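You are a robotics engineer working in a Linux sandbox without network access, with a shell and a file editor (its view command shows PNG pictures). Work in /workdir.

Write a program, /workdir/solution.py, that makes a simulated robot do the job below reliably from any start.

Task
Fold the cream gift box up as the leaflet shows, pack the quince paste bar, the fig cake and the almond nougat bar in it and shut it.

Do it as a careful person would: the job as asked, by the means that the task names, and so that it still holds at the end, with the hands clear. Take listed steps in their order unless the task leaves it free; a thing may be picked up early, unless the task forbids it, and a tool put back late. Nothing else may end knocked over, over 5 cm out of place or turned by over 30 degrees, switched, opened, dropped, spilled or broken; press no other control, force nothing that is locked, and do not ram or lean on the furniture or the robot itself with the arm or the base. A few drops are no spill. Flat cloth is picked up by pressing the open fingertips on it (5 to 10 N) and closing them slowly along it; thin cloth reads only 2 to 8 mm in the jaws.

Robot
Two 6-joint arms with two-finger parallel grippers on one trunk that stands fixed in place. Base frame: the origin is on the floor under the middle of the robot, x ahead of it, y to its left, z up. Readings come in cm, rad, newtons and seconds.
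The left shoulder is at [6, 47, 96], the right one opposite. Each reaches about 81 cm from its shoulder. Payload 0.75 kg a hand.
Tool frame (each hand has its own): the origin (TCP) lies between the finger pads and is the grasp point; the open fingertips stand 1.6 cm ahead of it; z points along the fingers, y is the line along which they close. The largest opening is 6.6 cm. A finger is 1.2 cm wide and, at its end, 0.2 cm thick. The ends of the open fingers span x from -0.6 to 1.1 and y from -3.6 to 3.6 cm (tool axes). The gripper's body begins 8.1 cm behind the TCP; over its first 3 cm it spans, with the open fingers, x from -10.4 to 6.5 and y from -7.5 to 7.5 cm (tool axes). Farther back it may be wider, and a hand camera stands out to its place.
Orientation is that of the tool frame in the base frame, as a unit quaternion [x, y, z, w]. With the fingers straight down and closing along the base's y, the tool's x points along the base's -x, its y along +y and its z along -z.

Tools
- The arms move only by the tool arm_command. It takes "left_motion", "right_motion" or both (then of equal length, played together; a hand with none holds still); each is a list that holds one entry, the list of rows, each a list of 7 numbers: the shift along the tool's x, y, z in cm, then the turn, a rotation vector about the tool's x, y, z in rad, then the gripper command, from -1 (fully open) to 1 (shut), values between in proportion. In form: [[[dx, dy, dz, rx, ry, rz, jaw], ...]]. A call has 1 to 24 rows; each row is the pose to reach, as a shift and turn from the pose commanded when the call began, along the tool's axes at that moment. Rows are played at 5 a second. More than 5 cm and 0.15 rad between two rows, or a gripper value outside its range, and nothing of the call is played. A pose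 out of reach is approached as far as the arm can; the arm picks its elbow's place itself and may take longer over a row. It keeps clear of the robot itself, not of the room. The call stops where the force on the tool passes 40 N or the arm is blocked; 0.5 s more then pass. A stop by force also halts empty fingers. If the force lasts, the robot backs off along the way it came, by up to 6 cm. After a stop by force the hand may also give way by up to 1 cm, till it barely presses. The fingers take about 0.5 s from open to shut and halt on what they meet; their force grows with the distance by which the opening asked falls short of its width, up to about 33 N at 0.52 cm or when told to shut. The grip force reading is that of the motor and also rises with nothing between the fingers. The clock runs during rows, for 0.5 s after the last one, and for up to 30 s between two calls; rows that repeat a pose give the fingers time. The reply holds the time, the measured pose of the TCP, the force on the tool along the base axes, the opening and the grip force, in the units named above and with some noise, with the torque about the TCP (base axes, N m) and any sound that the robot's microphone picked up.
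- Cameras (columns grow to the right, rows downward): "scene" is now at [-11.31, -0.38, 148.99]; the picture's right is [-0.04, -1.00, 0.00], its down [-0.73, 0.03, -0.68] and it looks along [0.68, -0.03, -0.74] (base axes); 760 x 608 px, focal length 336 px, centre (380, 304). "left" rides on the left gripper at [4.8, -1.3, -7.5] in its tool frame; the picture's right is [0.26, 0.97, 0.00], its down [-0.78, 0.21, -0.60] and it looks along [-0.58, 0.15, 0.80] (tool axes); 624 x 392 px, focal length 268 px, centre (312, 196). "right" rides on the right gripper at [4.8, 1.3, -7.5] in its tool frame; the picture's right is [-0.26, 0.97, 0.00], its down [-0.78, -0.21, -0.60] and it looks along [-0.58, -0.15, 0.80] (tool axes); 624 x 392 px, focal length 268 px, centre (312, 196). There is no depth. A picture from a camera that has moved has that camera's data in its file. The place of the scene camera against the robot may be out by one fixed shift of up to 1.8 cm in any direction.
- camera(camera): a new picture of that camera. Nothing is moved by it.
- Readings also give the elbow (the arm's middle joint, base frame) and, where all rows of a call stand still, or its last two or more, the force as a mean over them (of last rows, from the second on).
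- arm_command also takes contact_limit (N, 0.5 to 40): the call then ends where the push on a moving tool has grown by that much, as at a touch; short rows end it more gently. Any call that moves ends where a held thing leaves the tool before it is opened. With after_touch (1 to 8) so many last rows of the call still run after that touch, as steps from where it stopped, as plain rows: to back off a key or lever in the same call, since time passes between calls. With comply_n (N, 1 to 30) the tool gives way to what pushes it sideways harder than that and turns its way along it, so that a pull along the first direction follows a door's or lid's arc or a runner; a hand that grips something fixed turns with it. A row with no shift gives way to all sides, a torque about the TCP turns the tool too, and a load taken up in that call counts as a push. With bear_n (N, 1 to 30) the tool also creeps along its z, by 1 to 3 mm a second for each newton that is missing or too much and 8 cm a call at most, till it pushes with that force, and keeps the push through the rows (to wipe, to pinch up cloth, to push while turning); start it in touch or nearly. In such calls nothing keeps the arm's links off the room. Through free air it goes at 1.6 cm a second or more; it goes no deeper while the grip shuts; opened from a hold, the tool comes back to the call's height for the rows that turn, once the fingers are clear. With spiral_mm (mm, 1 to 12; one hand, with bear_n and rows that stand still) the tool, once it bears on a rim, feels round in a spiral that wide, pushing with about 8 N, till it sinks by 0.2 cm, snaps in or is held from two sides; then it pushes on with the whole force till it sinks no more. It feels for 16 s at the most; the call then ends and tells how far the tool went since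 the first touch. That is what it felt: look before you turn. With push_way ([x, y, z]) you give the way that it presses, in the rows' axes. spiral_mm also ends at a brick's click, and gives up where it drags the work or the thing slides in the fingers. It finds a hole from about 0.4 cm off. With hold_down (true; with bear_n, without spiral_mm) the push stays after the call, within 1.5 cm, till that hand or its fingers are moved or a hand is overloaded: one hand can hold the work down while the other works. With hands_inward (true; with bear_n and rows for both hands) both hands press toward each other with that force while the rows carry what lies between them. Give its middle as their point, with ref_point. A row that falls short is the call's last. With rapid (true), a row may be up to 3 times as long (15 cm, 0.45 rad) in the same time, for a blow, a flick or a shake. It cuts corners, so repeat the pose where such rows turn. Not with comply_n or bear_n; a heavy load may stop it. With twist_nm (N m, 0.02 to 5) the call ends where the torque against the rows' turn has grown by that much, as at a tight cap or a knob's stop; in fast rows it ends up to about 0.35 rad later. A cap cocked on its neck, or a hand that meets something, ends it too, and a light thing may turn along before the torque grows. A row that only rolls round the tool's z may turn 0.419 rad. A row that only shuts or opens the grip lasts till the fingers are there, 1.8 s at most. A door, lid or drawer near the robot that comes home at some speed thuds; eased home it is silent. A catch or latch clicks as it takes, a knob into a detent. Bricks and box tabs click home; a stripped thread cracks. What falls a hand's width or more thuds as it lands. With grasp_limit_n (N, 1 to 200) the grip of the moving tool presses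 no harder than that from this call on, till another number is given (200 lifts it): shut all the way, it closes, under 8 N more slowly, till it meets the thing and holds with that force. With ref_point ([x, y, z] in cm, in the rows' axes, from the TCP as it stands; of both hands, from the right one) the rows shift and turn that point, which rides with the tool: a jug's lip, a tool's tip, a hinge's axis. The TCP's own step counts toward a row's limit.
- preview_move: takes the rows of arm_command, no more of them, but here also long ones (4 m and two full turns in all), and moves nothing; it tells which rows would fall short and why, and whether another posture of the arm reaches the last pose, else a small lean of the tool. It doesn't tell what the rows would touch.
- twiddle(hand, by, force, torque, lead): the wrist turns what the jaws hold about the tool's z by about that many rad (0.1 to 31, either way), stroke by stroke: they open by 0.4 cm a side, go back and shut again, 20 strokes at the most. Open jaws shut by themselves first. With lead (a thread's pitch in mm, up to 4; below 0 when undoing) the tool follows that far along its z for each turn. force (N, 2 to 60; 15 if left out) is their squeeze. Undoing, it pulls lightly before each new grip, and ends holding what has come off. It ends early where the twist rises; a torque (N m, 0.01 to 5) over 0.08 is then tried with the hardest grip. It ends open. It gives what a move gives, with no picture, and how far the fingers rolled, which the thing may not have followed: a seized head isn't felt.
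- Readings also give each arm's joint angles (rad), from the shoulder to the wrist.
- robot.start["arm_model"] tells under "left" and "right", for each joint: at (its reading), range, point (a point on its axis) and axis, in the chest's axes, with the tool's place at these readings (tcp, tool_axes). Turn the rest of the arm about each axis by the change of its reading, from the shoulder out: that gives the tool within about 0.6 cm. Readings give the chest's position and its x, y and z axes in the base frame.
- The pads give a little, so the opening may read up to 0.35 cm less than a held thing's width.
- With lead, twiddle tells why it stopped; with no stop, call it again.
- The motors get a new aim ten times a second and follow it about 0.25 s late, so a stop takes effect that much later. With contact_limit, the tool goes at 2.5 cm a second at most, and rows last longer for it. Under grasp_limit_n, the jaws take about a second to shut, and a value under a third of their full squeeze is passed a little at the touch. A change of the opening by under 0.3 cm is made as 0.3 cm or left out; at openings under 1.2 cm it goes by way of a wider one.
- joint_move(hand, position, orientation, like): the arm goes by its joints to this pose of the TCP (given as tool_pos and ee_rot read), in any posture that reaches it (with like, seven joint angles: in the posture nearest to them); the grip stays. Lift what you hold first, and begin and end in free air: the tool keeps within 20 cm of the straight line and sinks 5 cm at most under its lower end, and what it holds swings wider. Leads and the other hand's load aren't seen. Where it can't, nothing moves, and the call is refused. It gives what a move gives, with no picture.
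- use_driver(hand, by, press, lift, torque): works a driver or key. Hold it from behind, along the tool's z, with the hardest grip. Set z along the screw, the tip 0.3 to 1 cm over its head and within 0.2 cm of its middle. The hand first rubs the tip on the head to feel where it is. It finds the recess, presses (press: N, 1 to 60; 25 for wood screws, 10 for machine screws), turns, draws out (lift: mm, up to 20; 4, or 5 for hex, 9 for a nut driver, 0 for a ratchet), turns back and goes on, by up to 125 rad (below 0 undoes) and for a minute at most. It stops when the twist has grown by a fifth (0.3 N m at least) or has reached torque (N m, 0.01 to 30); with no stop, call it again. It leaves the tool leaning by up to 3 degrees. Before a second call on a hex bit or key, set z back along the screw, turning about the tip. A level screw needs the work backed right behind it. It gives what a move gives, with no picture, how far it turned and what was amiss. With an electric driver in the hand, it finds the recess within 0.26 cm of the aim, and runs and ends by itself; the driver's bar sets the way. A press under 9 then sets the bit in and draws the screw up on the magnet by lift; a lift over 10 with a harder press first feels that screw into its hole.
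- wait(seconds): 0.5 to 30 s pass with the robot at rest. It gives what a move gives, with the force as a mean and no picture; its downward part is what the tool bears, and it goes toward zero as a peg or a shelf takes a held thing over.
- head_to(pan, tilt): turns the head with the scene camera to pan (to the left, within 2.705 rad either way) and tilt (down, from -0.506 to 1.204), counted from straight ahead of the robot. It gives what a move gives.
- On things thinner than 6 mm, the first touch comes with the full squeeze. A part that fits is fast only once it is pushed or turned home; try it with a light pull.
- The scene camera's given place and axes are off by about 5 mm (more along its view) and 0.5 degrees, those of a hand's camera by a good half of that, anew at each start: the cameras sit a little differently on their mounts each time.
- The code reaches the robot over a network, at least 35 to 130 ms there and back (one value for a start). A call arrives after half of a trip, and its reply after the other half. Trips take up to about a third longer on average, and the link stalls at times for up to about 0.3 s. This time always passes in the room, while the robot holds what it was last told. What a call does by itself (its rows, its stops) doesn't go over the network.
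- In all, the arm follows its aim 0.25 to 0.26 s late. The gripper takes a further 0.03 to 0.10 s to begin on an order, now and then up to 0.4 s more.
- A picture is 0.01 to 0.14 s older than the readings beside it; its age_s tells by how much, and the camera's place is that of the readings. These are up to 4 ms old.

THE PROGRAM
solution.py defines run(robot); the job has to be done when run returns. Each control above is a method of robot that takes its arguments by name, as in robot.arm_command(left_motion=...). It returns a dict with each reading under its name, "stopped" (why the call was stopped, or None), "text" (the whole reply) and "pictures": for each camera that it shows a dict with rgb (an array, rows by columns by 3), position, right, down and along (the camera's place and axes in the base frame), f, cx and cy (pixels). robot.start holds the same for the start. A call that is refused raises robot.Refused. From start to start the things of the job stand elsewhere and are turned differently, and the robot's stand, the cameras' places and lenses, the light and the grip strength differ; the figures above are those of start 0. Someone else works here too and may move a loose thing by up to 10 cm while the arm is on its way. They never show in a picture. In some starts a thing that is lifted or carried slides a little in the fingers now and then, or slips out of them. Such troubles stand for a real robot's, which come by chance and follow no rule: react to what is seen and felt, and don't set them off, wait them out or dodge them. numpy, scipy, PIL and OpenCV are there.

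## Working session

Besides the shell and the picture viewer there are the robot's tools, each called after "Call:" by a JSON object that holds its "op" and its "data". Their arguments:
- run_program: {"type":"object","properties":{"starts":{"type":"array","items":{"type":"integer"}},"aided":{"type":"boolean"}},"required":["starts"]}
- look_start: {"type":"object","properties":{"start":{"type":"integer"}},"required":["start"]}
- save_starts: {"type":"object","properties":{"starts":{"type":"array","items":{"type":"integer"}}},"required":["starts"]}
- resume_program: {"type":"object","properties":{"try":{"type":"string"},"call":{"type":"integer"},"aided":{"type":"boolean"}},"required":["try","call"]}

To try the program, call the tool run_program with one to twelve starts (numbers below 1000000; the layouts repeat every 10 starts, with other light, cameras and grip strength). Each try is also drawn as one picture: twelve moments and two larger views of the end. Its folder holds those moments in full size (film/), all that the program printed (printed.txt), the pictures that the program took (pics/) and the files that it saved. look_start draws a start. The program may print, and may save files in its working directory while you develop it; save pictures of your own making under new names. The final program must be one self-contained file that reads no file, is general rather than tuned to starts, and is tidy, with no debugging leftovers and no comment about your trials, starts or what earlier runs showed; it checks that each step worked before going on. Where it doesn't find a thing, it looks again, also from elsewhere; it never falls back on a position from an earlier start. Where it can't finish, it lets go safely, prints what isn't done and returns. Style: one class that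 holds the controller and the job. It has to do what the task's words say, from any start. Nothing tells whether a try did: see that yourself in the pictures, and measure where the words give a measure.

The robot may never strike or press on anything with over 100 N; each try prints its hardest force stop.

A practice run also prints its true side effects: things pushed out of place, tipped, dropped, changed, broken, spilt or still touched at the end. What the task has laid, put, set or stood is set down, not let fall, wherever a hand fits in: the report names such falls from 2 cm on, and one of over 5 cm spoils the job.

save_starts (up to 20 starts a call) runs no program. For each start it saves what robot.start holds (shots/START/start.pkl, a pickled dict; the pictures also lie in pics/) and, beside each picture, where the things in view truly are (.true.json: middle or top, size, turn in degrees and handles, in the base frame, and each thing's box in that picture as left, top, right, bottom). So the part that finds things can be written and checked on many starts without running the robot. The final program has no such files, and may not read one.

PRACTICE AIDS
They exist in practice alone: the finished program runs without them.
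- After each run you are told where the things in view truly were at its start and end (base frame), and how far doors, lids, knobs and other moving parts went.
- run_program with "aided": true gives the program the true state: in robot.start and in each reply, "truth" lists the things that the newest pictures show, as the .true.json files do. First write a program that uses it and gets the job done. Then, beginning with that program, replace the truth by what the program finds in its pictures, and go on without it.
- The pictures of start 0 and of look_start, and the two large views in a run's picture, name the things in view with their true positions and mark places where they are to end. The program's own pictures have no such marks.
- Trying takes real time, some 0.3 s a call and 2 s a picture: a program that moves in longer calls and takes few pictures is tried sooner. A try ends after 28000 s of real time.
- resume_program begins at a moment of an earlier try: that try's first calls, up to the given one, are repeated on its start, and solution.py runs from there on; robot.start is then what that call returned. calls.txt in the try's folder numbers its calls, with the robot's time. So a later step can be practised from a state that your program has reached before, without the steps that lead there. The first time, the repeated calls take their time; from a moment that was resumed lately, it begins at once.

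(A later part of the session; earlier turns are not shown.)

Call:
{"op": "run_program", "data": {"starts": [60,61,62,63,64,65,66,67,68,69]}}

```text
start 60: the program ran to its end; ended at 1005 s after 556 calls; force stops 0; side effects: none; picture: runs/100_start60/film.png
truly, at the start (base frame, cm): cream gift box middle [48.4, -1.8, 74.1], turned 120.0 degrees; quince paste bar middle [40.0, 30.3, 75.0], turned 85.0 degrees; cream gift box inside top [48.1, -2.0, 74.3], turned 120.0 degrees; fig cake middle [51.2, 41.6, 75.0], turned -37.0 degrees; almond nougat bar middle [66.9, -39.6, 75.0], turned 100.0 degrees; cream gift box lid middle [34.1, -10.3, 74.1], turned to -0.0 degrees (shut 90.0, open 0.0); cream gift box tuck flap middle [27.3, -14.2, 74.1], turned to -0.0 degrees (shut 90.0, open 0.0); cream gift box left lid wing middle [39.6, -19.9, 74.1], turned to 0.0 degrees (shut 90.0, open 0.0); cream gift box back wall middle [41.2, -6.1, 74.1], turned to -0.0 degrees (shut 90.0, open 0.0); cream gift box right lid wing middle [28.3, -0.7, 74.1], turned to 0.0 degrees (shut 90.0, open 0.0); cream gift box right inner wall middle [38.9, 14.5, 74.1], turned to 0.0 degrees (shut 90.0, open 0.0); cream gift box right wall top middle [40.3, 11.9, 74.1], turned to 0.0 degrees (shut 90.0, open 0.0); cream gift box left back ear middle [47.6, -16.8, 74.1], turned to 0.0 degrees (shut 90.0, open 0.0); cream gift box right back ear middle [35.0, 4.8, 74.1], turned to 0.0 degrees (shut 90.0, open 0.0); cream gift box right outer wall middle [41.9, 9.4, 74.1], turned to 0.0 degrees (shut 90.0, open 0.0); cream gift box right front ear middle [49.2, 13.1, 74.1], turned to -0.0 degrees (shut 90.0, open 0.0)
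truly, at the end (base frame, cm): cream gift box left wall top middle [38.2, 10.3, 79.4], turned to 93.6 degrees (shut 90.0, open 0.0); cream gift box right wall top middle [38.6, -9.8, 79.4], turned to 93.5 degrees (shut 90.0, open 0.0); cream gift box left outer wall middle [38.2, 10.6, 76.8], turned to 89.5 degrees (shut 90.0, open 0.0); cream gift box left inner wall middle [38.2, 9.9, 76.8], turned to 85.6 degrees (shut 90.0, open 0.0); cream gift box right outer wall middle [38.6, -10.1, 76.8], turned to 89.5 degrees (shut 90.0, open 0.0); cream gift box left lid wing middle [38.2, 9.2, 77.3], turned to 98.4 degrees (shut 90.0, open 0.0); cream gift box right inner wall middle [38.6, -9.4, 76.8], turned to 85.8 degrees (shut 90.0, open 0.0)
truly, parts that move: cream gift box lid turns from 90 (shut) to 0 (open) degrees: -0 at the start, -2.5 to 91.5 on the way, 91.5 at the end; cream gift box tuck flap turns from 90 (shut) to 0 (open) degrees: -0 at the start, -0.7 to 125.8 on the way, 88 at the end; cream gift box left lid wing turns from 90 (shut) to 0 (open) degrees: 0 at the start, -4.1 to 172 on the way, 98.4 at the end; cream gift box back wall turns from 90 (shut) to 0 (open) degrees: -0 at the start, -0.4 to 91.5 on the way, 90.9 at the end; cream gift box right lid wing turns from 90 (shut) to 0 (open) degrees: 0 at the start, -0.8 to 172 on the way, 95.4 at the end; cream gift box right inner wall turns from 90 (shut) to 0 (open) degrees: 0 at the start, -3.1 to 108.7 on the way, 85.8 at the end; cream gift box right wall top turns from 90 (shut) to 0 (open) degrees: 0 at the start, -3 to 98.3 on the way, 93.5 at the end; cream gift box left back ear turns from 90 (shut) to 0 (open) degrees: 0 at the start, -36.4 to 156.5 on the way, 89.5 at the end
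The box is folded, packed and shut.

start 61: the program ran to its end; ended at 1117 s after 637 calls; force stops 0; side effects: none; picture: runs/100_start61/film.png
truly, at the start (base frame, cm): cream gift box middle [47.6, -7.7, 74.1], turned 72.0 degrees; quince paste bar middle [32.7, 29.9, 75.0], turned -76.0 degrees; cream gift box inside top [47.2, -7.6, 74.3], turned 72.0 degrees; fig cake middle [44.8, 33.4, 75.0], turned -57.0 degrees; almond nougat bar middle [34.9, -42.9, 75.0], turned -22.0 degrees; cream gift box right lid wing middle [35.0, 8.0, 74.1], turned to 0.0 degrees (shut 90.0, open 0.0); cream gift box right back ear middle [43.5, 6.8, 74.1], turned to 0.0 degrees (shut 90.0, open 0.0); cream gift box left lid wing middle [28.2, -13.2, 74.1], turned to 0.0 degrees (shut 90.0, open 0.0); cream gift box left back ear middle [35.9, -17.1, 74.1], turned to 0.0 degrees (shut 90.0, open 0.0); cream gift box lid middle [31.7, -2.6, 74.1], turned to -0.0 degrees (shut 90.0, open 0.0); cream gift box back wall middle [39.6, -5.1, 74.1], turned to -0.0 degrees (shut 90.0, open 0.0); cream gift box right inner wall middle [53.3, 10.4, 74.1], turned to 0.0 degrees (shut 90.0, open 0.0); cream gift box right wall top middle [52.4, 7.6, 74.1], turned to 0.0 degrees (shut 90.0, open 0.0); cream gift box right outer wall middle [51.5, 4.7, 74.1], turned to -0.0 degrees (shut 90.0, open 0.0); cream gift box left outer wall middle [43.6, -20.1, 74.1], turned to -0.0 degrees (shut 90.0, open 0.0); cream gift box tuck flap middle [24.2, -0.2, 74.1], turned to -0.0 degrees (shut 90.0, open 0.0)
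truly, at the end (base frame, cm): cream gift box left wall top middle [37.9, 10.3, 79.4], turned to 93.5 degrees (shut 90.0, open 0.0); cream gift box right wall top middle [38.2, -9.7, 79.4], turned to 93.4 degrees (shut 90.0, open 0.0); cream gift box left outer wall middle [37.8, 10.7, 76.8], turned to 89.5 degrees (shut 90.0, open 0.0); cream gift box left inner wall middle [37.9, 10.0, 76.8], turned to 85.7 degrees (shut 90.0, open 0.0); cream gift box right outer wall middle [38.2, -10.0, 76.8], turned to 89.5 degrees (shut 90.0, open 0.0); cream gift box left lid wing middle [37.9, 9.2, 77.3], turned to 98.4 degrees (shut 90.0, open 0.0); cream gift box right inner wall middle [38.2, -9.3, 76.8], turned to 85.8 degrees (shut 90.0, open 0.0)
truly, parts that move: cream gift box right lid wing turns from 90 (shut) to 0 (open) degrees: 0 at the start, -1.5 to 172 on the way, 94.9 at the end; cream gift box right back ear turns from 90 (shut) to 0 (open) degrees: 0 at the start, -64.5 to 158.1 on the way, 89.5 at the end; cream gift box left lid wing turns from 90 (shut) to 0 (open) degrees: 0 at the start, -5.6 to 172 on the way, 98.4 at the end; cream gift box left back ear turns from 90 (shut) to 0 (open) degrees: 0 at the start, -35.9 to 158 on the way, 89.5 at the end; cream gift box lid turns from 90 (shut) to 0 (open) degrees: -0 at the start, -2.2 to 91.2 on the way, 91.2 at the end; cream gift box back wall turns from 90 (shut) to 0 (open) degrees: -0 at the start, -0 to 91.5 on the way, 91.2 at the end; cream gift box right inner wall turns from 90 (shut) to 0 (open) degrees: 0 at the start, 0 to 110.5 on the way, 85.8 at the end; cream gift box right wall top turns from 90 (shut) to 0 (open) degrees: 0 at the start, -0.1 to 98.5 on the way, 93.4 at the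 end
creasing the lid's flaps: the right hand has missed the card
creasing the lid's flaps: the right hand has missed the card
The box is folded, packed and shut.

start 62: the program ran to its end; ended at 1127 s after 650 calls; force stops 0; side effects: none; picture: runs/100_start62/film.png
truly, at the start (base frame, cm): cream gift box middle [36.6, -7.9, 74.1], turned -44.0 degrees; quince paste bar middle [27.1, 31.3, 75.0], turned 73.0 degrees; cream gift box inside top [36.8, -7.6, 74.3], turned -44.0 degrees; fig cake middle [53.3, 30.1, 75.0], turned 14.0 degrees; almond nougat bar middle [26.2, -26.9, 75.0], turned -43.0 degrees; cream gift box front wall middle [30.7, -13.9, 74.1], turned to 0.0 degrees (shut 90.0, open 0.0); cream gift box left back ear middle [33.4, 6.8, 74.1], turned to 0.0 degrees (shut 90.0, open 0.0); cream gift box left lid wing middle [40.3, 11.9, 74.1], turned to 0.0 degrees (shut 90.0, open 0.0); cream gift box back wall middle [42.4, -1.8, 74.1], turned to -0.0 degrees (shut 90.0, open 0.0); cream gift box left outer wall middle [27.2, 1.2, 74.1], turned to -0.0 degrees (shut 90.0, open 0.0); cream gift box left front ear middle [21.8, -5.1, 74.1], turned to -0.0 degrees (shut 90.0, open 0.0); cream gift box left inner wall middle [23.0, 5.3, 74.1], turned to 0.0 degrees (shut 90.0, open 0.0); cream gift box left wall top middle [25.1, 3.3, 74.1], turned to 0.0 degrees (shut 90.0, open 0.0); cream gift box right outer wall middle [45.9, -16.9, 74.1], turned to -0.0 degrees (shut 90.0, open 0.0); cream gift box right front ear middle [39.8, -22.5, 74.1], turned to -0.0 degrees (shut 90.0, open 0.0); cream gift box right wall top middle [48.0, -19.0, 74.1], turned to 0.0 degrees (shut 90.0, open 0.0)
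truly, at the end (base frame, cm): cream gift box left wall top middle [37.7, 10.8, 79.4], turned to 93.4 degrees (shut 90.0, open 0.0); cream gift box right wall top middle [37.7, -9.3, 79.4], turned to 93.5 degrees (shut 90.0, open 0.0); cream gift box left outer wall middle [37.7, 11.1, 76.8], turned to 89.5 degrees (shut 90.0, open 0.0); cream gift box right outer wall middle [37.7, -9.6, 76.8], turned to 89.5 degrees (shut 90.0, open 0.0); cream gift box left inner wall middle [37.7, 10.4, 76.8], turned to 85.8 degrees (shut 90.0, open 0.0); cream gift box left lid wing middle [37.7, 9.7, 77.3], turned to 98.5 degrees (shut 90.0, open 0.0); cream gift box right inner wall middle [37.7, -8.9, 76.8], turned to 85.7 degrees (shut 90.0, open 0.0)
truly, parts that move: cream gift box front wall turns from 90 (shut) to 0 (open) degrees: 0 at the start, 0 to 137.5 on the way, 89.2 at the end; cream gift box left back ear turns from 90 (shut) to 0 (open) degrees: 0 at the start, -33.7 to 155.7 on the way, 89.5 at the end; cream gift box left lid wing turns from 90 (shut) to 0 (open) degrees: 0 at the start, -6.7 to 172 on the way, 98.5 at the end; cream gift box back wall turns from 90 (shut) to 0 (open) degrees: -0 at the start, -0 to 91.5 on the way, 91.1 at the end; cream gift box left outer wall turns from 90 (shut) to 0 (open) degrees: -0 at the start, -1.2 to 90.5 on the way, 89.5 at the end; cream gift box left front ear turns from 90 (shut) to 0 (open) degrees: -0 at the start, -2.6 to 163.4 on the way, 89.5 at the end; cream gift box left inner wall turns from 90 (shut) to 0 (open) degrees: 0 at the start, 0 to 111.2 on the way, 85.8 at the end; cream gift box left wall top turns from 90 (shut) to 0 (open) degrees: 0 at the start, 0 to 97.5 on the way, 93.4 at the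 end
raising the back wall: the box has moved
creasing the lid's flaps: the right hand has missed the card
The box is folded, packed and shut.

start 63: the program ran to its end; ended at 989 s after 550 calls; force stops 0; side effects: none; picture: runs/100_start63/film.png
truly, at the start (base frame, cm): cream gift box middle [30.9, 16.6, 74.1], turned -117.0 degrees; quince paste bar middle [55.1, 33.1, 75.0], turned -3.0 degrees; cream gift box inside top [31.3, 16.5, 74.3], turned -117.0 degrees; fig cake middle [33.7, 40.4, 75.0], turned 36.0 degrees; almond nougat bar middle [23.1, -28.1, 75.0], turned 67.0 degrees; cream gift box right outer wall middle [25.0, 5.0, 74.1], turned to -0.0 degrees (shut 90.0, open 0.0); cream gift box right back ear middle [32.6, 1.7, 74.1], turned to 0.0 degrees (shut 90.0, open 0.0); cream gift box right wall top middle [23.7, 2.4, 74.1], turned to 0.0 degrees (shut 90.0, open 0.0); cream gift box right inner wall middle [22.4, -0.2, 74.1], turned to 0.0 degrees (shut 90.0, open 0.0); cream gift box right lid wing middle [40.9, -0.9, 74.1], turned to 0.0 degrees (shut 90.0, open 0.0); cream gift box back wall middle [38.4, 12.9, 74.1], turned to -0.0 degrees (shut 90.0, open 0.0); cream gift box front wall middle [23.4, 20.4, 74.1], turned to 0.0 degrees (shut 90.0, open 0.0); cream gift box lid middle [45.8, 9.1, 74.1], turned to -0.0 degrees (shut 90.0, open 0.0); cream gift box tuck flap middle [52.8, 5.6, 74.1], turned to -0.0 degrees (shut 90.0, open 0.0); cream gift box left back ear middle [43.9, 24.1, 74.1], turned to 0.0 degrees (shut 90.0, open 0.0); cream gift box left outer wall middle [36.8, 28.2, 74.1], turned to -0.0 degrees (shut 90.0, open 0.0)
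truly, at the end (base frame, cm): cream gift box right wall top middle [38.0, -9.8, 79.4], turned to 92.8 degrees (shut 90.0, open 0.0); cream gift box left wall top middle [37.8, 10.3, 79.4], turned to 92.7 degrees (shut 90.0, open 0.0); cream gift box right outer wall middle [38.0, -10.1, 76.8], turned to 89.5 degrees (shut 90.0, open 0.0); cream gift box left outer wall middle [37.8, 10.6, 76.8], turned to 89.5 degrees (shut 90.0, open 0.0); cream gift box right inner wall middle [38.0, -9.4, 76.8], turned to 86.4 degrees (shut 90.0, open 0.0); cream gift box left inner wall middle [37.8, 9.9, 76.8], turned to 86.5 degrees (shut 90.0, open 0.0); cream gift box left lid wing middle [37.8, 9.2, 77.3], turned to 98.9 degrees (shut 90.0, open 0.0)
truly, parts that move: cream gift box right outer wall turns from 90 (shut) to 0 (open) degrees: -0 at the start, -0 to 90.5 on the way, 89.5 at the end; cream gift box right back ear turns from 90 (shut) to 0 (open) degrees: 0 at the start, -59.5 to 157.9 on the way, 89.5 at the end; cream gift box right wall top turns from 90 (shut) to 0 (open) degrees: 0 at the start, -0.1 to 99.4 on the way, 92.8 at the end; cream gift box right inner wall turns from 90 (shut) to 0 (open) degrees: 0 at the start, 0 to 110.5 on the way, 86.4 at the end; cream gift box right lid wing turns from 90 (shut) to 0 (open) degrees: 0 at the start, -1.5 to 172 on the way, 95.4 at the end; cream gift box back wall turns from 90 (shut) to 0 (open) degrees: -0 at the start, -0 to 91.5 on the way, 90.9 at the end; cream gift box front wall turns from 90 (shut) to 0 (open) degrees: 0 at the start, 0 to 137.4 on the way, 89.3 at the end; cream gift box lid turns from 90 (shut) to 0 (open) degrees: -0 at the start, -1.1 to 91.5 on the way, 91.5 at the end
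creasing the lid's flaps: the right hand has missed the card
The box is folded, packed and shut.

start 64: the program ran to its end; ended at 1027 s after 568 calls; force stops 0; side effects: none; picture: runs/100_start64/film.png
truly, at the start (base frame, cm): cream gift box middle [41.7, 4.0, 74.1], turned 58.0 degrees; quince paste bar middle [36.4, 33.7, 75.0], turned -92.0 degrees; cream gift box inside top [41.4, 4.2, 74.3], turned 58.0 degrees; fig cake middle [47.3, 35.9, 75.0], turned 32.0 degrees; almond nougat bar middle [36.7, -27.5, 75.0], turned 77.0 degrees; cream gift box left wall top middle [33.2, -9.5, 74.1], turned to 0.0 degrees (shut 90.0, open 0.0); cream gift box left outer wall middle [34.8, -7.0, 74.1], turned to -0.0 degrees (shut 90.0, open 0.0); cream gift box left inner wall middle [31.6, -12.0, 74.1], turned to 0.0 degrees (shut 90.0, open 0.0); cream gift box left front ear middle [42.0, -11.0, 74.1], turned to -0.0 degrees (shut 90.0, open 0.0); cream gift box left back ear middle [28.1, -2.1, 74.1], turned to 0.0 degrees (shut 90.0, open 0.0); cream gift box front wall middle [48.8, -0.5, 74.1], turned to 0.0 degrees (shut 90.0, open 0.0); cream gift box left lid wing middle [21.6, 3.6, 74.1], turned to 0.0 degrees (shut 90.0, open 0.0); cream gift box back wall middle [34.6, 8.5, 74.1], turned to -0.0 degrees (shut 90.0, open 0.0); cream gift box right lid wing middle [33.5, 22.4, 74.1], turned to 0.0 degrees (shut 90.0, open 0.0); cream gift box lid middle [27.7, 12.9, 74.1], turned to -0.0 degrees (shut 90.0, open 0.0); cream gift box right back ear middle [41.4, 19.0, 74.1], turned to 0.0 degrees (shut 90.0, open 0.0)
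truly, at the end (base frame, cm): cream gift box middle [35.8, 1.1, 74.1], turned -95.0 degrees; quince paste bar middle [36.4, 6.8, 75.3], turned 172.0 degrees; cream gift box inside top [36.2, 1.0, 74.3], turned -95.0 degrees; fig cake middle [35.9, 1.7, 75.3], turned -7.0 degrees; almond nougat bar middle [35.5, -4.0, 75.3], turned 174.0 degrees; cream gift box right lid wing middle [40.1, -10.4, 85.2], turned to 9.7 degrees (shut 90.0, open 0.0); cream gift box left lid wing middle [42.3, 11.7, 85.2], turned to -3.5 degrees (shut 90.0, open 0.0); cream gift box left wall top middle [36.6, 11.1, 79.4], turned to 92.8 degrees (shut 90.0, open 0.0); cream gift box right wall top middle [35.0, -8.9, 79.4], turned to 93.5 degrees (shut 90.0, open 0.0); cream gift box left outer wall middle [36.6, 11.4, 76.8], turned to 89.5 degrees (shut 90.0, open 0.0); cream gift box left inner wall middle [36.6, 10.7, 76.8], turned to 86.5 degrees (shut 90.0, open 0.0); cream gift box right outer wall middle [35.0, -9.2, 76.8], turned to 89.5 degrees (shut 90.0, open 0.0); cream gift box right front ear middle [31.8, -8.6, 76.7], turned to 89.5 degrees (shut 90.0, open 0.0); cream gift box right inner wall middle [35.1, -8.5, 76.8], turned to 85.7 degrees (shut 90.0, open 0.0); cream gift box right back ear middle [38.3, -9.2, 76.7], turned to 89.5 degrees (shut 90.0, open 0.0); cream gift box tuck flap middle [41.0, 0.7, 92.9], turned to -1.1 degrees (shut 90.0, open 0.0)
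truly, parts that move: cream gift box left wall top turns from 90 (shut) to 0 (open) degrees: 0 at the start, -0.1 to 98.1 on the way, 92.8 at the end; cream gift box left outer wall turns from 90 (shut) to 0 (open) degrees: -0 at the start, -1.1 to 90.6 on the way, 89.5 at the end; cream gift box left inner wall turns from 90 (shut) to 0 (open) degrees: 0 at the start, 0 to 110.3 on the way, 86.5 at the end; cream gift box left front ear turns from 90 (shut) to 0 (open) degrees: -0 at the start, -2.2 to 151.9 on the way, 89.5 at the end; cream gift box left back ear turns from 90 (shut) to 0 (open) degrees: 0 at the start, -34.9 to 154.2 on the way, 89.5 at the end; cream gift box front wall turns from 90 (shut) to 0 (open) degrees: 0 at the start, -0.1 to 137.2 on the way, 90.4 at the end; cream gift box left lid wing turns from 90 (shut) to 0 (open) degrees: 0 at the start, -3.6 to 35.2 on the way, -3.5 at the end; cream gift box back wall turns from 90 (shut) to 0 (open) degrees: -0 at the start, -0 to 96.4 on the way, 89.4 at the end
creasing the lid's flaps: the right hand has missed the card
creasing the lid's flaps: the right hand has missed the card
creasing the lid's flaps: the right hand has missed the card
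creasing the lid's flaps: the right hand has missed the card
Giving up, since creasing the lid's flaps did not work. Not done: creasing the lid's flaps, shutting the lid, pressing the lid home.

start 65: the program ran to its end; ended at 259 s after 155 calls; force stops 0; side effects: none; picture: runs/100_start65/film.png
truly, at the start (base frame, cm): cream gift box middle [48.5, 5.8, 74.1], turned 57.0 degrees; quince paste bar middle [44.3, 40.0, 75.0], turned -64.0 degrees; cream gift box inside top [48.2, 6.0, 74.3], turned 57.0 degrees; fig cake middle [32.2, 31.6, 75.0], turned 17.0 degrees; almond nougat bar middle [43.9, -26.6, 75.0], turned 55.0 degrees; cream gift box left back ear middle [34.8, -0.2, 74.1], turned to 0.0 degrees (shut 90.0, open 0.0); cream gift box left lid wing middle [28.4, 5.6, 74.1], turned to 0.0 degrees (shut 90.0, open 0.0); cream gift box left inner wall middle [38.2, -10.0, 74.1], turned to 0.0 degrees (shut 90.0, open 0.0); cream gift box left wall top middle [39.8, -7.6, 74.1], turned to 0.0 degrees (shut 90.0, open 0.0); cream gift box left outer wall middle [41.5, -5.1, 74.1], turned to -0.0 degrees (shut 90.0, open 0.0); cream gift box back wall middle [41.5, 10.4, 74.1], turned to -0.0 degrees (shut 90.0, open 0.0); cream gift box lid middle [34.6, 14.9, 74.1], turned to -0.0 degrees (shut 90.0, open 0.0); cream gift box left front ear middle [48.7, -9.2, 74.1], turned to -0.0 degrees (shut 90.0, open 0.0); cream gift box tuck flap middle [28.0, 19.2, 74.1], turned to -0.0 degrees (shut 90.0, open 0.0); cream gift box right lid wing middle [40.5, 24.3, 74.1], turned to 0.0 degrees (shut 90.0, open 0.0); cream gift box right back ear middle [48.4, 20.8, 74.1], turned to 0.0 degrees (shut 90.0, open 0.0)
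truly, at the end (base frame, cm): cream gift box middle [42.9, -11.9, 74.1], turned -41.0 degrees; quince paste bar middle [44.0, 45.2, 75.0], turned -130.0 degrees; cream gift box inside top [43.2, -11.6, 74.3], turned -41.0 degrees; fig cake middle [56.1, 45.6, 75.0], turned 50.0 degrees; almond nougat bar middle [43.7, -46.0, 75.0], turned 130.0 degrees; cream gift box right front ear middle [46.9, -26.4, 74.2], turned to 0.0 degrees (shut 90.0, open 0.0); cream gift box front wall middle [37.4, -18.2, 74.2], turned to 0.0 degrees (shut 90.0, open 0.0); cream gift box left front ear middle [28.1, -9.9, 74.2], turned to 0.1 degrees (shut 90.0, open 0.0); cream gift box right outer wall middle [52.7, -20.4, 74.2], turned to 0.0 degrees (shut 90.0, open 0.0); cream gift box right wall top middle [55.0, -22.4, 74.2], turned to -0.0 degrees (shut 90.0, open 0.0); cream gift box right inner wall middle [57.2, -24.3, 74.2], turned to 0.0 degrees (shut 90.0, open 0.0)
truly, parts that move: cream gift box left back ear turns from 90 (shut) to 0 (open) degrees: 0 at the start, 0 to 0 on the way, 0 at the end; cream gift box left lid wing turns from 90 (shut) to 0 (open) degrees: 0 at the start, 0 to 0 on the way, 0 at the end; cream gift box left inner wall turns from 90 (shut) to 0 (open) degrees: 0 at the start, 0 to 0.1 on the way, 0 at the end; cream gift box left wall top turns from 90 (shut) to 0 (open) degrees: 0 at the start, -0.1 to 0.1 on the way, -0.1 at the end; cream gift box left outer wall turns from 90 (shut) to 0 (open) degrees: -0 at the start, -0.1 to -0 on the way, 0 at the end; cream gift box back wall turns from 90 (shut) to 0 (open) degrees: -0 at the start, -0 to -0 on the way, -0 at the end; cream gift box lid turns from 90 (shut) to 0 (open) degrees: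 -0 at the start, -0 to -0 on the way, 0 at the end; cream gift box left front ear turns from 90 (shut) to 0 (open) degrees: -0 at the start, -0 to 0.1 on the way, 0.1 at the end
laying out the work: a joint of the left arm is at its limit
laying out the work: a joint of the left arm is at its limit
laying out the work: a joint of the left arm is at its limit
laying out the work: a joint of the left arm is at its limit
Giving up, since laying out the work did not work. Not done: laying out the work, raising the front wall, folding the front wall, raising the back wall, folding the back wall, folding the left ears, folding the right ears, raising the left side, raising the right side, latching the left side, latching the right side, packing, creasing the lid's flaps, shutting the lid, pressing the lid home.

start 66: the program ran to its end; ended at 1060 s after 579 calls; force stops 0; side effects: none; picture: runs/100_start66/film.png
truly, at the start (base frame, cm): cream gift box middle [31.7, 9.9, 74.1], turned -87.0 degrees; quince paste bar middle [37.3, 34.9, 75.0], turned -173.0 degrees; cream gift box inside top [32.1, 9.9, 74.3], turned -87.0 degrees; fig cake middle [52.8, 33.3, 75.0], turned 13.0 degrees; almond nougat bar middle [44.0, -31.8, 75.0], turned -18.0 degrees; cream gift box left inner wall middle [30.8, 28.8, 74.1], turned to 0.0 degrees (shut 90.0, open 0.0); cream gift box left wall top middle [30.9, 25.8, 74.1], turned to 0.0 degrees (shut 90.0, open 0.0); cream gift box left back ear middle [39.3, 22.8, 74.1], turned to 0.0 degrees (shut 90.0, open 0.0); cream gift box left outer wall middle [31.0, 22.9, 74.1], turned to -0.0 degrees (shut 90.0, open 0.0); cream gift box right outer wall middle [32.3, -3.1, 74.1], turned to -0.0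 degrees (shut 90.0, open 0.0); cream gift box right front ear middle [24.0, -3.0, 74.1], turned to -0.0 degrees (shut 90.0, open 0.0); cream gift box right wall top middle [32.4, -6.1, 74.1], turned to 0.0 degrees (shut 90.0, open 0.0); cream gift box right inner wall middle [32.6, -9.0, 74.1], turned to 0.0 degrees (shut 90.0, open 0.0); cream gift box left lid wing middle [47.9, 21.8, 74.1], turned to 0.0 degrees (shut 90.0, open 0.0); cream gift box left front ear middle [22.8, 22.0, 74.1], turned to -0.0 degrees (shut 90.0, open 0.0); cream gift box right back ear middle [40.5, -2.2, 74.1], turned to 0.0 degrees (shut 90.0, open 0.0)
truly, at the end (base frame, cm): cream gift box right wall top middle [38.0, -10.2, 79.4], turned to 93.1 degrees (shut 90.0, open 0.0); cream gift box left wall top middle [38.1, 9.9, 79.4], turned to 92.9 degrees (shut 90.0, open 0.0); cream gift box right outer wall middle [38.0, -10.5, 76.8], turned to 89.5 degrees (shut 90.0, open 0.0); cream gift box right inner wall middle [38.0, -9.8, 76.8], turned to 86.1 degrees (shut 90.0, open 0.0); cream gift box left outer wall middle [38.1, 10.2, 76.8], turned to 89.5 degrees (shut 90.0, open 0.0); cream gift box left inner wall middle [38.1, 9.5, 76.8], turned to 86.3 degrees (shut 90.0, open 0.0); cream gift box left lid wing middle [38.1, 8.8, 77.3], turned to 98.9 degrees (shut 90.0, open 0.0)
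truly, parts that move: cream gift box left inner wall turns from 90 (shut) to 0 (open) degrees: 0 at the start, 0 to 110.2 on the way, 86.3 at the end; cream gift box left wall top turns from 90 (shut) to 0 (open) degrees: 0 at the start, -0.1 to 98 on the way, 92.9 at the end; cream gift box left back ear turns from 90 (shut) to 0 (open) degrees: 0 at the start, -35.3 to 154.8 on the way, 89.5 at the end; cream gift box left outer wall turns from 90 (shut) to 0 (open) degrees: -0 at the start, -1.2 to 90.6 on the way, 89.5 at the end; cream gift box right outer wall turns from 90 (shut) to 0 (open) degrees: -0 at the start, -0.1 to 90.5 on the way, 89.5 at the end; cream gift box right front ear turns from 90 (shut) to 0 (open) degrees: -0 at the start, -2.3 to 148.7 on the way, 89.5 at the end; cream gift box right wall top turns from 90 (shut) to 0 (open) degrees: 0 at the start, -0.1 to 98.2 on the way, 93.1 at the end; cream gift box right inner wall turns from 90 (shut) to 0 (open) degrees: 0 at the start, 0 to 111.1 on the way, 86.1 at the end
creasing the lid's flaps: the right hand has missed the card
creasing the lid's flaps: the right hand has missed the card
The box is folded, packed and shut.

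start 67: the program ran to its end; ended at 908 s after 525 calls; force stops 0; side effects: none; picture: runs/100_start67/film.png
truly, at the start (base frame, cm): cream gift box middle [37.3, -10.1, 74.1], turned -60.0 degrees; quince paste bar middle [36.7, 33.9, 75.0], turned -105.0 degrees; cream gift box inside top [37.6, -9.9, 74.3], turned -60.0 degrees; fig cake middle [46.9, 31.6, 75.0], turned 27.0 degrees; almond nougat bar middle [30.0, -37.5, 75.0], turned -171.0 degrees; cream gift box left back ear middle [38.2, 4.9, 74.1], turned to 0.0 degrees (shut 90.0, open 0.0); cream gift box left lid wing middle [46.2, 8.0, 74.1], turned to 0.0 degrees (shut 90.0, open 0.0); cream gift box left inner wall middle [27.8, 6.3, 74.1], turned to 0.0 degrees (shut 90.0, open 0.0); cream gift box left wall top middle [29.3, 3.8, 74.1], turned to 0.0 degrees (shut 90.0, open 0.0); cream gift box right front ear middle [36.4, -25.0, 74.1], turned to -0.0 degrees (shut 90.0, open 0.0); cream gift box left outer wall middle [30.8, 1.2, 74.1], turned to -0.0 degrees (shut 90.0, open 0.0); cream gift box right outer wall middle [43.8, -21.3, 74.1], turned to -0.0 degrees (shut 90.0, open 0.0); cream gift box front wall middle [30.1, -14.3, 74.1], turned to 0.0 degrees (shut 90.0, open 0.0); cream gift box right wall top middle [45.3, -23.9, 74.1], turned to 0.0 degrees (shut 90.0, open 0.0); cream gift box right inner wall middle [46.8, -26.4, 74.1], turned to 0.0 degrees (shut 90.0, open 0.0); cream gift box right back ear middle [50.7, -16.7, 74.1], turned to 0.0 degrees (shut 90.0, open 0.0)
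truly, at the end (base frame, cm): cream gift box right wall top middle [38.3, -9.8, 79.4], turned to 92.8 degrees (shut 90.0, open 0.0); cream gift box left wall top middle [38.3, 10.3, 79.4], turned to 93.6 degrees (shut 90.0, open 0.0); cream gift box right outer wall middle [38.3, -10.1, 76.8], turned to 89.5 degrees (shut 90.0, open 0.0); cream gift box left outer wall middle [38.3, 10.6, 76.8], turned to 89.5 degrees (shut 90.0, open 0.0); cream gift box right inner wall middle [38.3, -9.4, 76.8], turned to 86.5 degrees (shut 90.0, open 0.0); cream gift box left inner wall middle [38.3, 9.9, 76.8], turned to 85.7 degrees (shut 90.0, open 0.0); cream gift box left lid wing middle [38.3, 9.2, 77.3], turned to 98.3 degrees (shut 90.0, open 0.0)
truly, parts that move: cream gift box left back ear turns from 90 (shut) to 0 (open) degrees: 0 at the start, -32.6 to 156.2 on the way, 89.5 at the end; cream gift box left lid wing turns from 90 (shut) to 0 (open) degrees: 0 at the start, -3.2 to 172 on the way, 98.3 at the end; cream gift box left inner wall turns from 90 (shut) to 0 (open) degrees: 0 at the start, 0 to 111.8 on the way, 85.7 at the end; cream gift box left wall top turns from 90 (shut) to 0 (open) degrees: 0 at the start, 0 to 96.1 on the way, 93.6 at the end; cream gift box right front ear turns from 90 (shut) to 0 (open) degrees: -0 at the start, -2.3 to 150 on the way, 89.5 at the end; cream gift box left outer wall turns from 90 (shut) to 0 (open) degrees: -0 at the start, -1.1 to 90.6 on the way, 89.5 at the end; cream gift box right outer wall turns from 90 (shut) to 0 (open) degrees: -0 at the start, -0.1 to 90.5 on the way, 89.5 at the end; cream gift box front wall turns from 90 (shut) to 0 (open) degrees: 0 at the start, 0 to 137.7 on the way, 89.2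 at the end
The box is folded, packed and shut.

start 68: the program ran to its end; ended at 757 s after 434 calls; force stops 0; side effects: none; picture: runs/100_start68/film.png
truly, at the start (base frame, cm): cream gift box middle [35.8, -1.9, 74.1], turned -126.0 degrees; quince paste bar middle [28.2, 29.0, 75.0], turned -36.0 degrees; cream gift box inside top [36.2, -2.1, 74.3], turned -126.0 degrees; fig cake middle [62.7, 31.8, 75.0], turned -33.0 degrees; almond nougat bar middle [37.6, -28.0, 75.0], turned 18.0 degrees; cream gift box left front ear middle [36.4, 13.1, 74.1], turned to -0.0 degrees (shut 90.0, open 0.0); cream gift box left inner wall middle [46.9, 13.5, 74.1], turned to 0.0 degrees (shut 90.0, open 0.0); cream gift box left wall top middle [45.2, 11.1, 74.1], turned to 0.0 degrees (shut 90.0, open 0.0); cream gift box left outer wall middle [43.4, 8.7, 74.1], turned to -0.0 degrees (shut 90.0, open 0.0); cream gift box right outer wall middle [28.3, -12.4, 74.1], turned to -0.0 degrees (shut 90.0, open 0.0); cream gift box right back ear middle [35.2, -16.9, 74.1], turned to 0.0 degrees (shut 90.0, open 0.0); cream gift box front wall middle [29.0, 3.0, 74.1], turned to 0.0 degrees (shut 90.0, open 0.0); cream gift box right wall top middle [26.5, -14.9, 74.1], turned to 0.0 degrees (shut 90.0, open 0.0); cream gift box left back ear middle [49.9, 3.4, 74.1], turned to 0.0 degrees (shut 90.0, open 0.0); cream gift box right inner wall middle [24.8, -17.2, 74.1], turned to 0.0 degrees (shut 90.0, open 0.0); cream gift box back wall middle [42.7, -6.8, 74.1], turned to -0.0 degrees (shut 90.0, open 0.0)
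truly, at the end (base frame, cm): cream gift box middle [36.8, 0.0, 74.1], turned -88.0 degrees; quince paste bar middle [33.8, 45.8, 75.0], turned 50.0 degrees; cream gift box inside top [37.2, 0.0, 74.3], turned -88.0 degrees; fig cake middle [56.2, 45.6, 75.0], turned -130.0 degrees; almond nougat bar middle [37.2, -46.3, 75.0], turned -50.0 degrees; cream gift box right inner wall middle [37.5, -17.5, 78.9], turned to 1.0 degrees (shut 90.0, open 0.0); cream gift box left lid wing middle [42.8, 11.4, 85.2], turned to 0.1 degrees (shut 90.0, open 0.0); cream gift box right wall top middle [37.4, -15.1, 77.2], turned to 0.9 degrees (shut 90.0, open 0.0); cream gift box left wall top middle [36.2, 15.4, 75.1], turned to 119.7 degrees (shut 90.0, open 0.0); cream gift box left front ear middle [32.1, 10.5, 77.3], turned to 74.0 degrees (shut 90.0, open 0.0); cream gift box right lid wing middle [43.7, -10.8, 85.2], turned to 0.1 degrees (shut 90.0, open 0.0); cream gift box right front ear middle [32.9, -10.8, 77.3], turned to 74.7 degrees (shut 90.0, open 0.0); cream gift box left inner wall middle [36.3, 12.6, 74.9], turned to 62.3 degrees (shut 90.0, open 0.0); cream gift box left outer wall middle [36.3, 13.0, 74.5], turned to 7.2 degrees (shut 90.0, open 0.0); cream gift box right outer wall middle [37.3, -12.6, 75.6], turned to 32.6 degrees (shut 90.0, open 0.0); cream gift box left back ear middle [39.9, 10.1, 76.9], turned to 91.1 degrees (shut 90.0, open 0.0)
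truly, parts that move: cream gift box left front ear turns from 90 (shut) to 0 (open) degrees: -0 at the start, -2.5 to 122.8 on the way, 74 at the end; cream gift box left inner wall turns from 90 (shut) to 0 (open) degrees: 0 at the start, 0 to 78.9 on the way, 62.3 at the end; cream gift box left wall top turns from 90 (shut) to 0 (open) degrees: 0 at the start, 0 to 155 on the way, 119.7 at the end; cream gift box left outer wall turns from 90 (shut) to 0 (open) degrees: -0 at the start, -2.3 to 89.2 on the way, 7.2 at the end; cream gift box right outer wall turns from 90 (shut) to 0 (open) degrees: -0 at the start, -0.1 to 86.5 on the way, 32.6 at the end; cream gift box right back ear turns from 90 (shut) to 0 (open) degrees: 0 at the start, -64.9 to 155.6 on the way, 78.5 at the end; cream gift box front wall turns from 90 (shut) to 0 (open) degrees: 0 at the start, 0 to 137.4 on the way, 70.3 at the end; cream gift box right wall top turns from 90 (shut) to 0 (open) degrees: 0 at the start, -0.1 to 6.9 on the way, 0.9 at the end
latching the left side: the left side has not rolled over its ears
latching the left side: the left side has not rolled over its ears
latching the left side: the left side has not rolled over its ears
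latching the left side: the left side has not rolled over its ears
Giving up, since latching the left side did not work. Not done: latching the left side, latching the right side, packing, creasing the lid's flaps, shutting the lid, pressing the lid home.

start 69: the program ran to its end; ended at 1128 s after 627 calls; force stops 1, the hardest at 40 N; side effects: none; picture: runs/100_start69/film.png
truly, at the start (base frame, cm): cream gift box middle [32.5, 8.6, 74.1], turned -163.0 degrees; quince paste bar middle [30.5, 33.7, 75.0], turned -9.0 degrees; cream gift box inside top [32.6, 8.2, 74.3], turned -163.0 degrees; fig cake middle [51.5, 35.0, 75.0], turned -149.0 degrees; almond nougat bar middle [42.2, -29.0, 75.0], turned 20.0 degrees; cream gift box lid middle [37.5, -7.3, 74.1], turned to -0.0 degrees (shut 90.0, open 0.0); cream gift box back wall middle [35.0, 0.6, 74.1], turned to -0.0 degrees (shut 90.0, open 0.0); cream gift box right lid wing middle [26.9, -10.7, 74.1], turned to 0.0 degrees (shut 90.0, open 0.0); cream gift box tuck flap middle [39.8, -14.8, 74.1], turned to -0.0 degrees (shut 90.0, open 0.0); cream gift box right back ear middle [23.0, -3.0, 74.1], turned to 0.0 degrees (shut 90.0, open 0.0); cream gift box left lid wing middle [48.1, -4.1, 74.1], turned to 0.0 degrees (shut 90.0, open 0.0); cream gift box left back ear middle [46.9, 4.5, 74.1], turned to 0.0 degrees (shut 90.0, open 0.0); cream gift box right outer wall middle [20.1, 4.7, 74.1], turned to -0.0 degrees (shut 90.0, open 0.0); cream gift box left outer wall middle [44.9, 12.5, 74.1], turned to -0.0 degrees (shut 90.0, open 0.0); cream gift box front wall middle [30.0, 16.6, 74.1], turned to 0.0 degrees (shut 90.0, open 0.0); cream gift box left wall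 top middle [47.7, 13.4, 74.1], turned to 0.0 degrees (shut 90.0, open 0.0)
truly, at the end (base frame, cm): cream gift box left wall top middle [38.3, 10.0, 79.4], turned to 93.4 degrees (shut 90.0, open 0.0); cream gift box right wall top middle [38.3, -10.0, 79.4], turned to 92.9 degrees (shut 90.0, open 0.0); cream gift box left outer wall middle [38.3, 10.4, 76.8], turned to 89.5 degrees (shut 90.0, open 0.0); cream gift box right outer wall middle [38.3, -10.3, 76.8], turned to 89.5 degrees (shut 90.0, open 0.0); cream gift box left inner wall middle [38.3, 9.7, 76.8], turned to 85.9 degrees (shut 90.0, open 0.0); cream gift box right inner wall middle [38.3, -9.6, 76.8], turned to 86.3 degrees (shut 90.0, open 0.0); cream gift box left lid wing middle [38.3, 8.9, 77.3], turned to 98.5 degrees (shut 90.0, open 0.0)
truly, parts that move: cream gift box lid turns from 90 (shut) to 0 (open) degrees: -0 at the start, -3.8 to 91 on the way, 91 at the end; cream gift box back wall turns from 90 (shut) to 0 (open) degrees: -0 at the start, -0 to 91.5 on the way, 91.4 at the end; cream gift box right lid wing turns from 90 (shut) to 0 (open) degrees: 0 at the start, -1.5 to 172 on the way, 95.2 at the end; cream gift box tuck flap turns from 90 (shut) to 0 (open) degrees: -0 at the start, -3.9 to 123 on the way, 88.6 at the end; cream gift box right back ear turns from 90 (shut) to 0 (open) degrees: 0 at the start, -57.1 to 150.1 on the way, 89.5 at the end; cream gift box left lid wing turns from 90 (shut) to 0 (open) degrees: 0 at the start, -3.8 to 172 on the way, 98.5 at the end; cream gift box left back ear turns from 90 (shut) to 0 (open) degrees: 0 at the start, -30.8 to 157.3 on the way, 89.5 at the end; cream gift box right outer wall turns from 90 (shut) to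 0 (open) degrees: -0 at the start, -0 to 90.5 on the way, 89.5 at the end
creasing the lid's flaps: the right hand has missed the card
creasing the lid's flaps: the right hand has missed the card
creasing the lid's flaps: the right hand has missed the card
The box is folded, packed and shut.
```

```bash
cd /workdir && ls runs/100_start64 runs/100_start64/pics | head -40; tail -n 130 runs/100_start64/calls.txt | cut -c1-160; cat src/z_dev.py; cat dev/mk.py dev/shut2.py dev/shut.py
```

```text
runs/100_start64:
calls.txt
film
film.png
pics
printed.txt
solution.py

runs/100_start64/pics:
000_left.json
000_left.png
000_right.json
000_right.png
000_scene.json
000_scene.png
003_scene.json
003_scene.png
005_left.json
005_left.png
006_right.json
006_right.png
009_left.json
009_left.png
010_right.json
010_right.png
012_left.json
012_left.png
013_right.json
013_right.png
016_scene.json
016_scene.png
017_scene.json
017_scene.png
018_scene.json
018_scene.png
023_left.json
023_left.png
035_scene.json
035_scene.png
039_left.json
439 785.3 s arm_command
440 787.1 s arm_command
441 791.9 s arm_command
442 793.5 s arm_command
443 796.6 s arm_command
444 797.9 s arm_command
445 799.2 s arm_command
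446 800.5 s arm_command
447 801.4 s arm_command
448 802.2 s arm_command
449 803.0 s arm_command
450 804.0 s arm_command
451 805.0 s arm_command
452 805.9 s arm_command
453 807.2 s arm_command
454 810.2 s arm_command
455 813.9 s arm_command
456 817.5 s arm_command
457 819.0 s arm_command
458 825.0 s arm_command
459 826.8 s arm_command
460 827.8 s arm_command
461 827.9 s camera
462 828.0 s camera
463 828.1 s camera
464 830.8 s arm_command
465 836.7 s arm_command
466 838.3 s arm_command
467 839.9 s arm_command
468 840.0 s camera
469 841.8 s arm_command
470 843.2 s arm_command
471 845.2 s arm_command
472 846.6 s arm_command
473 847.4 s arm_command
474 853.3 s arm_command
475 855.1 s arm_command
476 856.7 s arm_command
477 859.8 s arm_command
478 861.1 s arm_command
479 862.4 s arm_command
480 863.2 s arm_command
481 864.0 s arm_command
482 864.8 s arm_command
483 866.1 s arm_command
484 867.1 s arm_command
485 868.1 s arm_command
486 869.1 s arm_command
487 869.9 s arm_command
488 872.9 s arm_command
489 876.5 s arm_command
490 880.0 s arm_command
491 881.6 s arm_command
492 887.1 s arm_command
493 889.2 s arm_command
494 890.2 s arm_command
495 890.3 s camera
496 890.4 s camera
497 890.5 s camera
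498 893.1 s arm_command
499 898.5 s arm_command
500 900.1 s arm_command
501 901.7 s arm_command
502 901.7 s camera
503 903.5 s arm_command
504 904.9 s arm_command
505 906.9 s arm_command
506 908.3 s arm_command
507 909.1 s arm_command
508 914.5 s arm_command
509 916.3 s arm_command
510 917.9 s arm_command
511 920.5 s arm_command
512 921.3 s arm_command
513 922.6 s arm_command
514 923.4 s arm_command
515 924.2 s arm_command
516 925.5 s arm_command
517 926.8 s arm_command
518 928.3 s arm_command
519 929.4 s arm_command
520 930.5 s arm_command
521 931.8 s arm_command
522 935.0 s arm_command
523 938.6 s arm_command
524 942.2 s arm_command
525 943.8 s arm_command
526 949.3 s arm_command
527 951.3 s arm_command
528 952.3 s arm_command
529 952.4 s camera
530 952.5 s camera
531 952.6 s camera
532 955.3 s arm_command
533 960.7 s arm_command
534 962.3 s arm_command
535 963.9 s arm_command
536 964.0 s camera
537 965.8 s arm_command
538 967.2 s arm_command
539 969.2 s arm_command
540 970.7 s arm_command
541 971.5 s arm_command
542 976.9 s arm_command
543 978.7 s arm_command
544 980.3 s arm_command
545 983.4 s arm_command
546 984.7 s arm_command
547 986.0 s arm_command
548 987.3 s arm_command
549 988.1 s arm_command
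550 989.4 s arm_command
551 990.2 s arm_command
552 991.2 s arm_command
553 992.2 s arm_command
554 993.3 s arm_command
555 994.6 s arm_command
556 997.6 s arm_command
557 1001.2 s arm_command
558 1004.8 s arm_command
559 1006.4 s arm_command
560 1011.9 s arm_command
561 1013.9 s arm_command
562 1014.9 s arm_command
563 1015.0 s camera
564 1015.1 s camera
565 1015.2 s camera
566 1020.3 s arm_command
567 1023.7 s arm_command
568 1026.9 s arm_command


import os, pickle, base64, time, traceback
np.set_printoptions(precision=2,suppress=True,linewidth=200)
def short(n): return n.replace('right ','R').replace('left ','L').replace('front ear','fe').replace('back ear','be')
class Counter:
    def __init__(s,r,n): s.r=r; s.n=n; s.start=r.start; s.Refused=r.Refused; s.T={}; s.seen=[]; s.fresh=set(); s.f=open('log.txt','w'); s.note(r.start)
    def note(s,r):
        if r.get('truth') and r.get('pictures'):
            s.seen=[]
            for t in r['truth']:
                n=t['name'].replace('cream gift box ','').replace('cream gift box','box').replace(' wall','').replace('lid wing','wing').replace(' flap',''); s.T[n]=t; s.seen.append(n); s.fresh.add(n)
    def __getattr__(s,k):
        def f(**kw):
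            s.n+=1; r=getattr(s.r,k)(**kw)
            if k=='preview_move': return r
            if k!='camera': s.fresh=set()
            s.note(r)
            extra=[l for l in r.get('text','').split('\n') if l.strip() and not l.startswith(('stops so','t:','left_','right_','chest','head','left joints','right joints','truth'))]
            if k!='camera' and (extra or r.get('stopped')): print(f'   #{s.n} TEXT',str(extra)[:300],file=s.f); s.f.flush()
            return r
        return f
class Dev(BoxPacker):
    def log(s,*a): print(f"#{s.robot.n} {s.reading['t']:.0f}s",*a,file=s.robot.f); s.robot.f.flush()
    def mark(s,name):
        name=name.replace('the ','').replace(' ','_')
        while os.path.exists(f'state_{name}.pkl') and not getattr(s,'dry',0): name+='+'
        st={k:v for k,v in s.__dict__.items() if k not in('robot','reading','dry','VERB','note') and not callable(v)}
        pickle.dump((s.robot.n,st),open(f'state_{name}.pkl','wb')); s.log('MARK',name)
    def truth(s,tag='',cam='scene',take=True):
        if take: s.take(cam)
        T=s.robot.T
        if 'box' in T:
            b=T['box']; s.log('TRUE',tag,b['centre'],b['yaw'],b['tilt'],{n:round(T[n]['now']) for n in s.robot.seen if 'now' in T[n] and abs(T[n]['now'])>1.5})
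    def note(s,tag,*names,cams=('scene',)):
        for c in cams: s.robot.camera(camera=c)
        T=s.robot.T
        def derive():
            b=T.get('box',{})
            for w,sg in (('front',-1),('back',1)):
                if w in s.robot.fresh or not b or b['centre']==0: continue
                es=[]
                for h in HANDS:
                    n=f'{h} {w} ear'
                    if n in s.robot.fresh:
                        v=sg*(rz(-b['yaw'])@(np.array(T[n]['centre'])-b['centre']))[1]-5.75; bb=2.75*sind(T[n]['now'])
                        es.append(np.degrees(np.arccos(np.clip(v/np.hypot(2.68,bb),-1,1))-np.arctan2(bb,2.68)))
                if es: T[w]={'now':np.mean(es)+0.0,'derived':1}; s.robot.fresh.add(w)
        for c in HANDS:
            if any(n not in s.robot.fresh for n in names): derive()
            if any(n not in s.robot.fresh for n in names): s.robot.camera(camera=c)
        derive(); b=T.get('box',{})
        s.log('  ',tag,' '.join(short(n)+':'+(('~' if 'derived' in T[n] else '')+str(round(T[n]['now'])) if n in s.robot.fresh else '?') for n in names),'box',b.get('centre'),b.get('yaw'),*(['tilt',b['tilt']] if b.get('tilt') else []),'F',np.int32(rz(-s.yaw)@s.reading['left_contact_force']),np.int32(rz(-s.yaw)@s.reading['right_contact_force']))
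    def keep(s,views,names):
        if getattr(s,'dry',0): return
        st={k:s.__dict__[k] for k in('origin','yaw','folds','offset','mount_error','far','table')}
        pickle.dump(([{k:(np.uint8(v.clip(0,255)) if k in('red','green','blue','card','wood') else v) for k,v in w.items() if k!='slopes'} for w in views],names,st,{n:s.robot.T[n] for n in s.robot.fresh}),open(f'insp_{s.robot.n}.pkl','wb'))
    def inspect(s,*names): r=super().inspect(*names); s.report('INSPECT',names+('front','back')); return r
    def achieve(s,goal,step,check,*a):
        done=s.__dict__.setdefault('done',[])
        if goal in done: return
        def chk():
            ok=check()
            if ok: done.append(goal)
            s.mark(goal+('' if ok else ' failed')); return ok
        super().achieve(goal,step,chk,*a)
    def report(s,tag,free):
        T=s.robot.T; b=T.get('box')
        if b and b['centre']!=0: s.log('  ',tag,'at',s.origin[:2].round(1),'err',s.origin[:2]-b['centre'][:2],round(s.yaw-b['yaw'],1),' '.join(f"{short(k)}:{s.folds.get(k,0):.0f}/{round(T[k]['now']) if k in s.robot.fresh else '?'}" for k in s.folds if k in free or k in s.robot.fresh and abs(T[k]['now']-s.folds[k])>7))
    VERB=False; DATA=[]
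    def play(s,paths,**k):
        ok=super().play(paths,**k)
        for h in paths: s.DATA.append((h,s.aim[h].copy(),s.joints(h),s.reading[h+'_contact_force'],s.reading.get(h+'_torque'),s.push[h]))
        return ok
    def work(s,h,*a,**k):
        super().work(h,*a,**k)
        if s.VERB:
            t,R=s.where(h); g,G=forward(h,s.goal[h]); B=rz(-s.yaw)
            s.log('      w goal',B@(g-s.origin),'err',B@(t-g),'rot',np.round(B@np.degrees(to_rotvec(R@G.T)),1),'push',np.round(B@s.push[h]),'F',np.round(B@s.reading[h+'_contact_force']),'holder err',B@(s.where(OTHER[h])[0]-forward(OTHER[h],s.goal[OTHER[h]])[0]),np.round(B@s.reading[OTHER[h]+'_contact_force']))
    def see_packet(s,name,view,*a):
        p=super().see_packet(name,view,*a); t=s.robot.T.get(name)
        if p is None: s.log('   see',name[:3],view['camera'],'None',t and t['centre'])
        elif t and a: s.log('   see',name[:3],view['camera'],'err',p[:2]-t['centre'][:2],round(wrap(p[2]-t['yaw'],180),1))
        return p
    def pick(s,hand,name,*a):
        ok=super().pick(hand,name,*a); s.log('pick',name[:3],ok,'width',s.width(hand),'grip',s.reading.get(hand+'_grip_force')); return ok
    def in_place(s):
        ok=super().in_place()
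        if not ok: s.truth('MOVED bare %.2f'%s.bare,take=False)
        elif s.bare>0.06: s.log('   confirm bare %.2f'%s.bare)
        return ok
    def look_into_box(s):
        r=super().look_into_box(); s.log('   in box',{k[:3]:round(v,1) for k,v in r.items()}); return r
    def carry(s,hand,name,place,way,*a):
        ok=super().carry(hand,name,place,way,*a); s.robot.camera(camera='scene'); t=s.robot.T.get(name,{}); s.log('carry',name[:3],ok,place,'->',way[-1][0][:2],'tilt %.0f slant %.0f lift %.1f'%(*np.degrees(np.arcsin(way[0][1][2,[1,0]])),(way[1][0]-way[0][0])[2]),'true',t.get('centre'),t.get('yaw'),t.get('tilt')); return ok
    def tipbox(s,h): return rz(-s.yaw)@(s.where(h)[0]-s.origin)
    def calibrate(s):
        t=time.process_time(); fit=super().calibrate()
        s.log('CAL n',{c:sum(x['camera']==c for x in s.sightings) for c in s.mount_error},'chi %.2f max %.1f'%(np.sqrt(np.mean(fit.fun[30:]**2)),abs(fit.fun).max()),'box',s.origin,round(s.yaw,1),'cpu %.1f'%(time.process_time()-t))
        s.truth('cal',take=False)
    def drag(s,points,middle,turn):
        s.log('DRAG from',s.origin[:2],round(s.yaw),'turn %.0f'%turn,'to',middle[:2],{h:p[:2].tolist() for h,p in points.items()},'far',s.far); super().drag(points,middle,turn)
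def run(robot):
    n,st=pickle.loads(base64.b64decode(STATE)) if STATE else (0,{})
    b=Dev(Counter(robot,n)); b.__dict__.update(st); b.VERB=False
    b.__dict__.setdefault('latched',set())
    import builtins; globals()['print']=lambda *a,**k: builtins.print(*a,**k) if k else b.log('PRINT',*a)
    try: script(b)
    except Exception: b.log('FAILED',traceback.format_exc()[-700:])
# usage: mk.py script.py [run state]
import sys,glob,base64,pickle
parts=sorted(glob.glob('/workdir/src/[a-z]_*.py')); st=''
if len(sys.argv)>2:
    d=glob.glob('/workdir/runs/'+sys.argv[2]+'*')[0]; raw=open(f'{d}/state_{sys.argv[3]}.pkl','rb').read(); st=base64.b64encode(raw).decode(); print(d.split('/')[-1],'call',pickle.loads(raw)[0])
src=''.join(open(p).read() for p in parts)+f'\nSTATE={st!r}\n'+open(sys.argv[1]).read()
compile(src,'solution.py','exec'); open('/workdir/solution.py','w').write(src)
def script(b):
    b.ready=True; n0=b.note
    def note(tag,*a,**k):
        n0(tag,*a,**k); B=rz(-b.yaw); b.log('        err',{h[0]:(B@(b.where(h)[0]-forward(h,b.goal[h])[0])).round(1).tolist() for h in HANDS})
    b.note=note
    for st in b.steps()[-2:]:
        b.achieve(st[0],st[1],(lambda c=st[2]: c() or 1))
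def script(b):
    b.ready=True; b.inspect('lid')
    for st in b.steps()[-3:]:
        b.achieve(st[0],st[1],(lambda c=st[2]: c() or 1))
```

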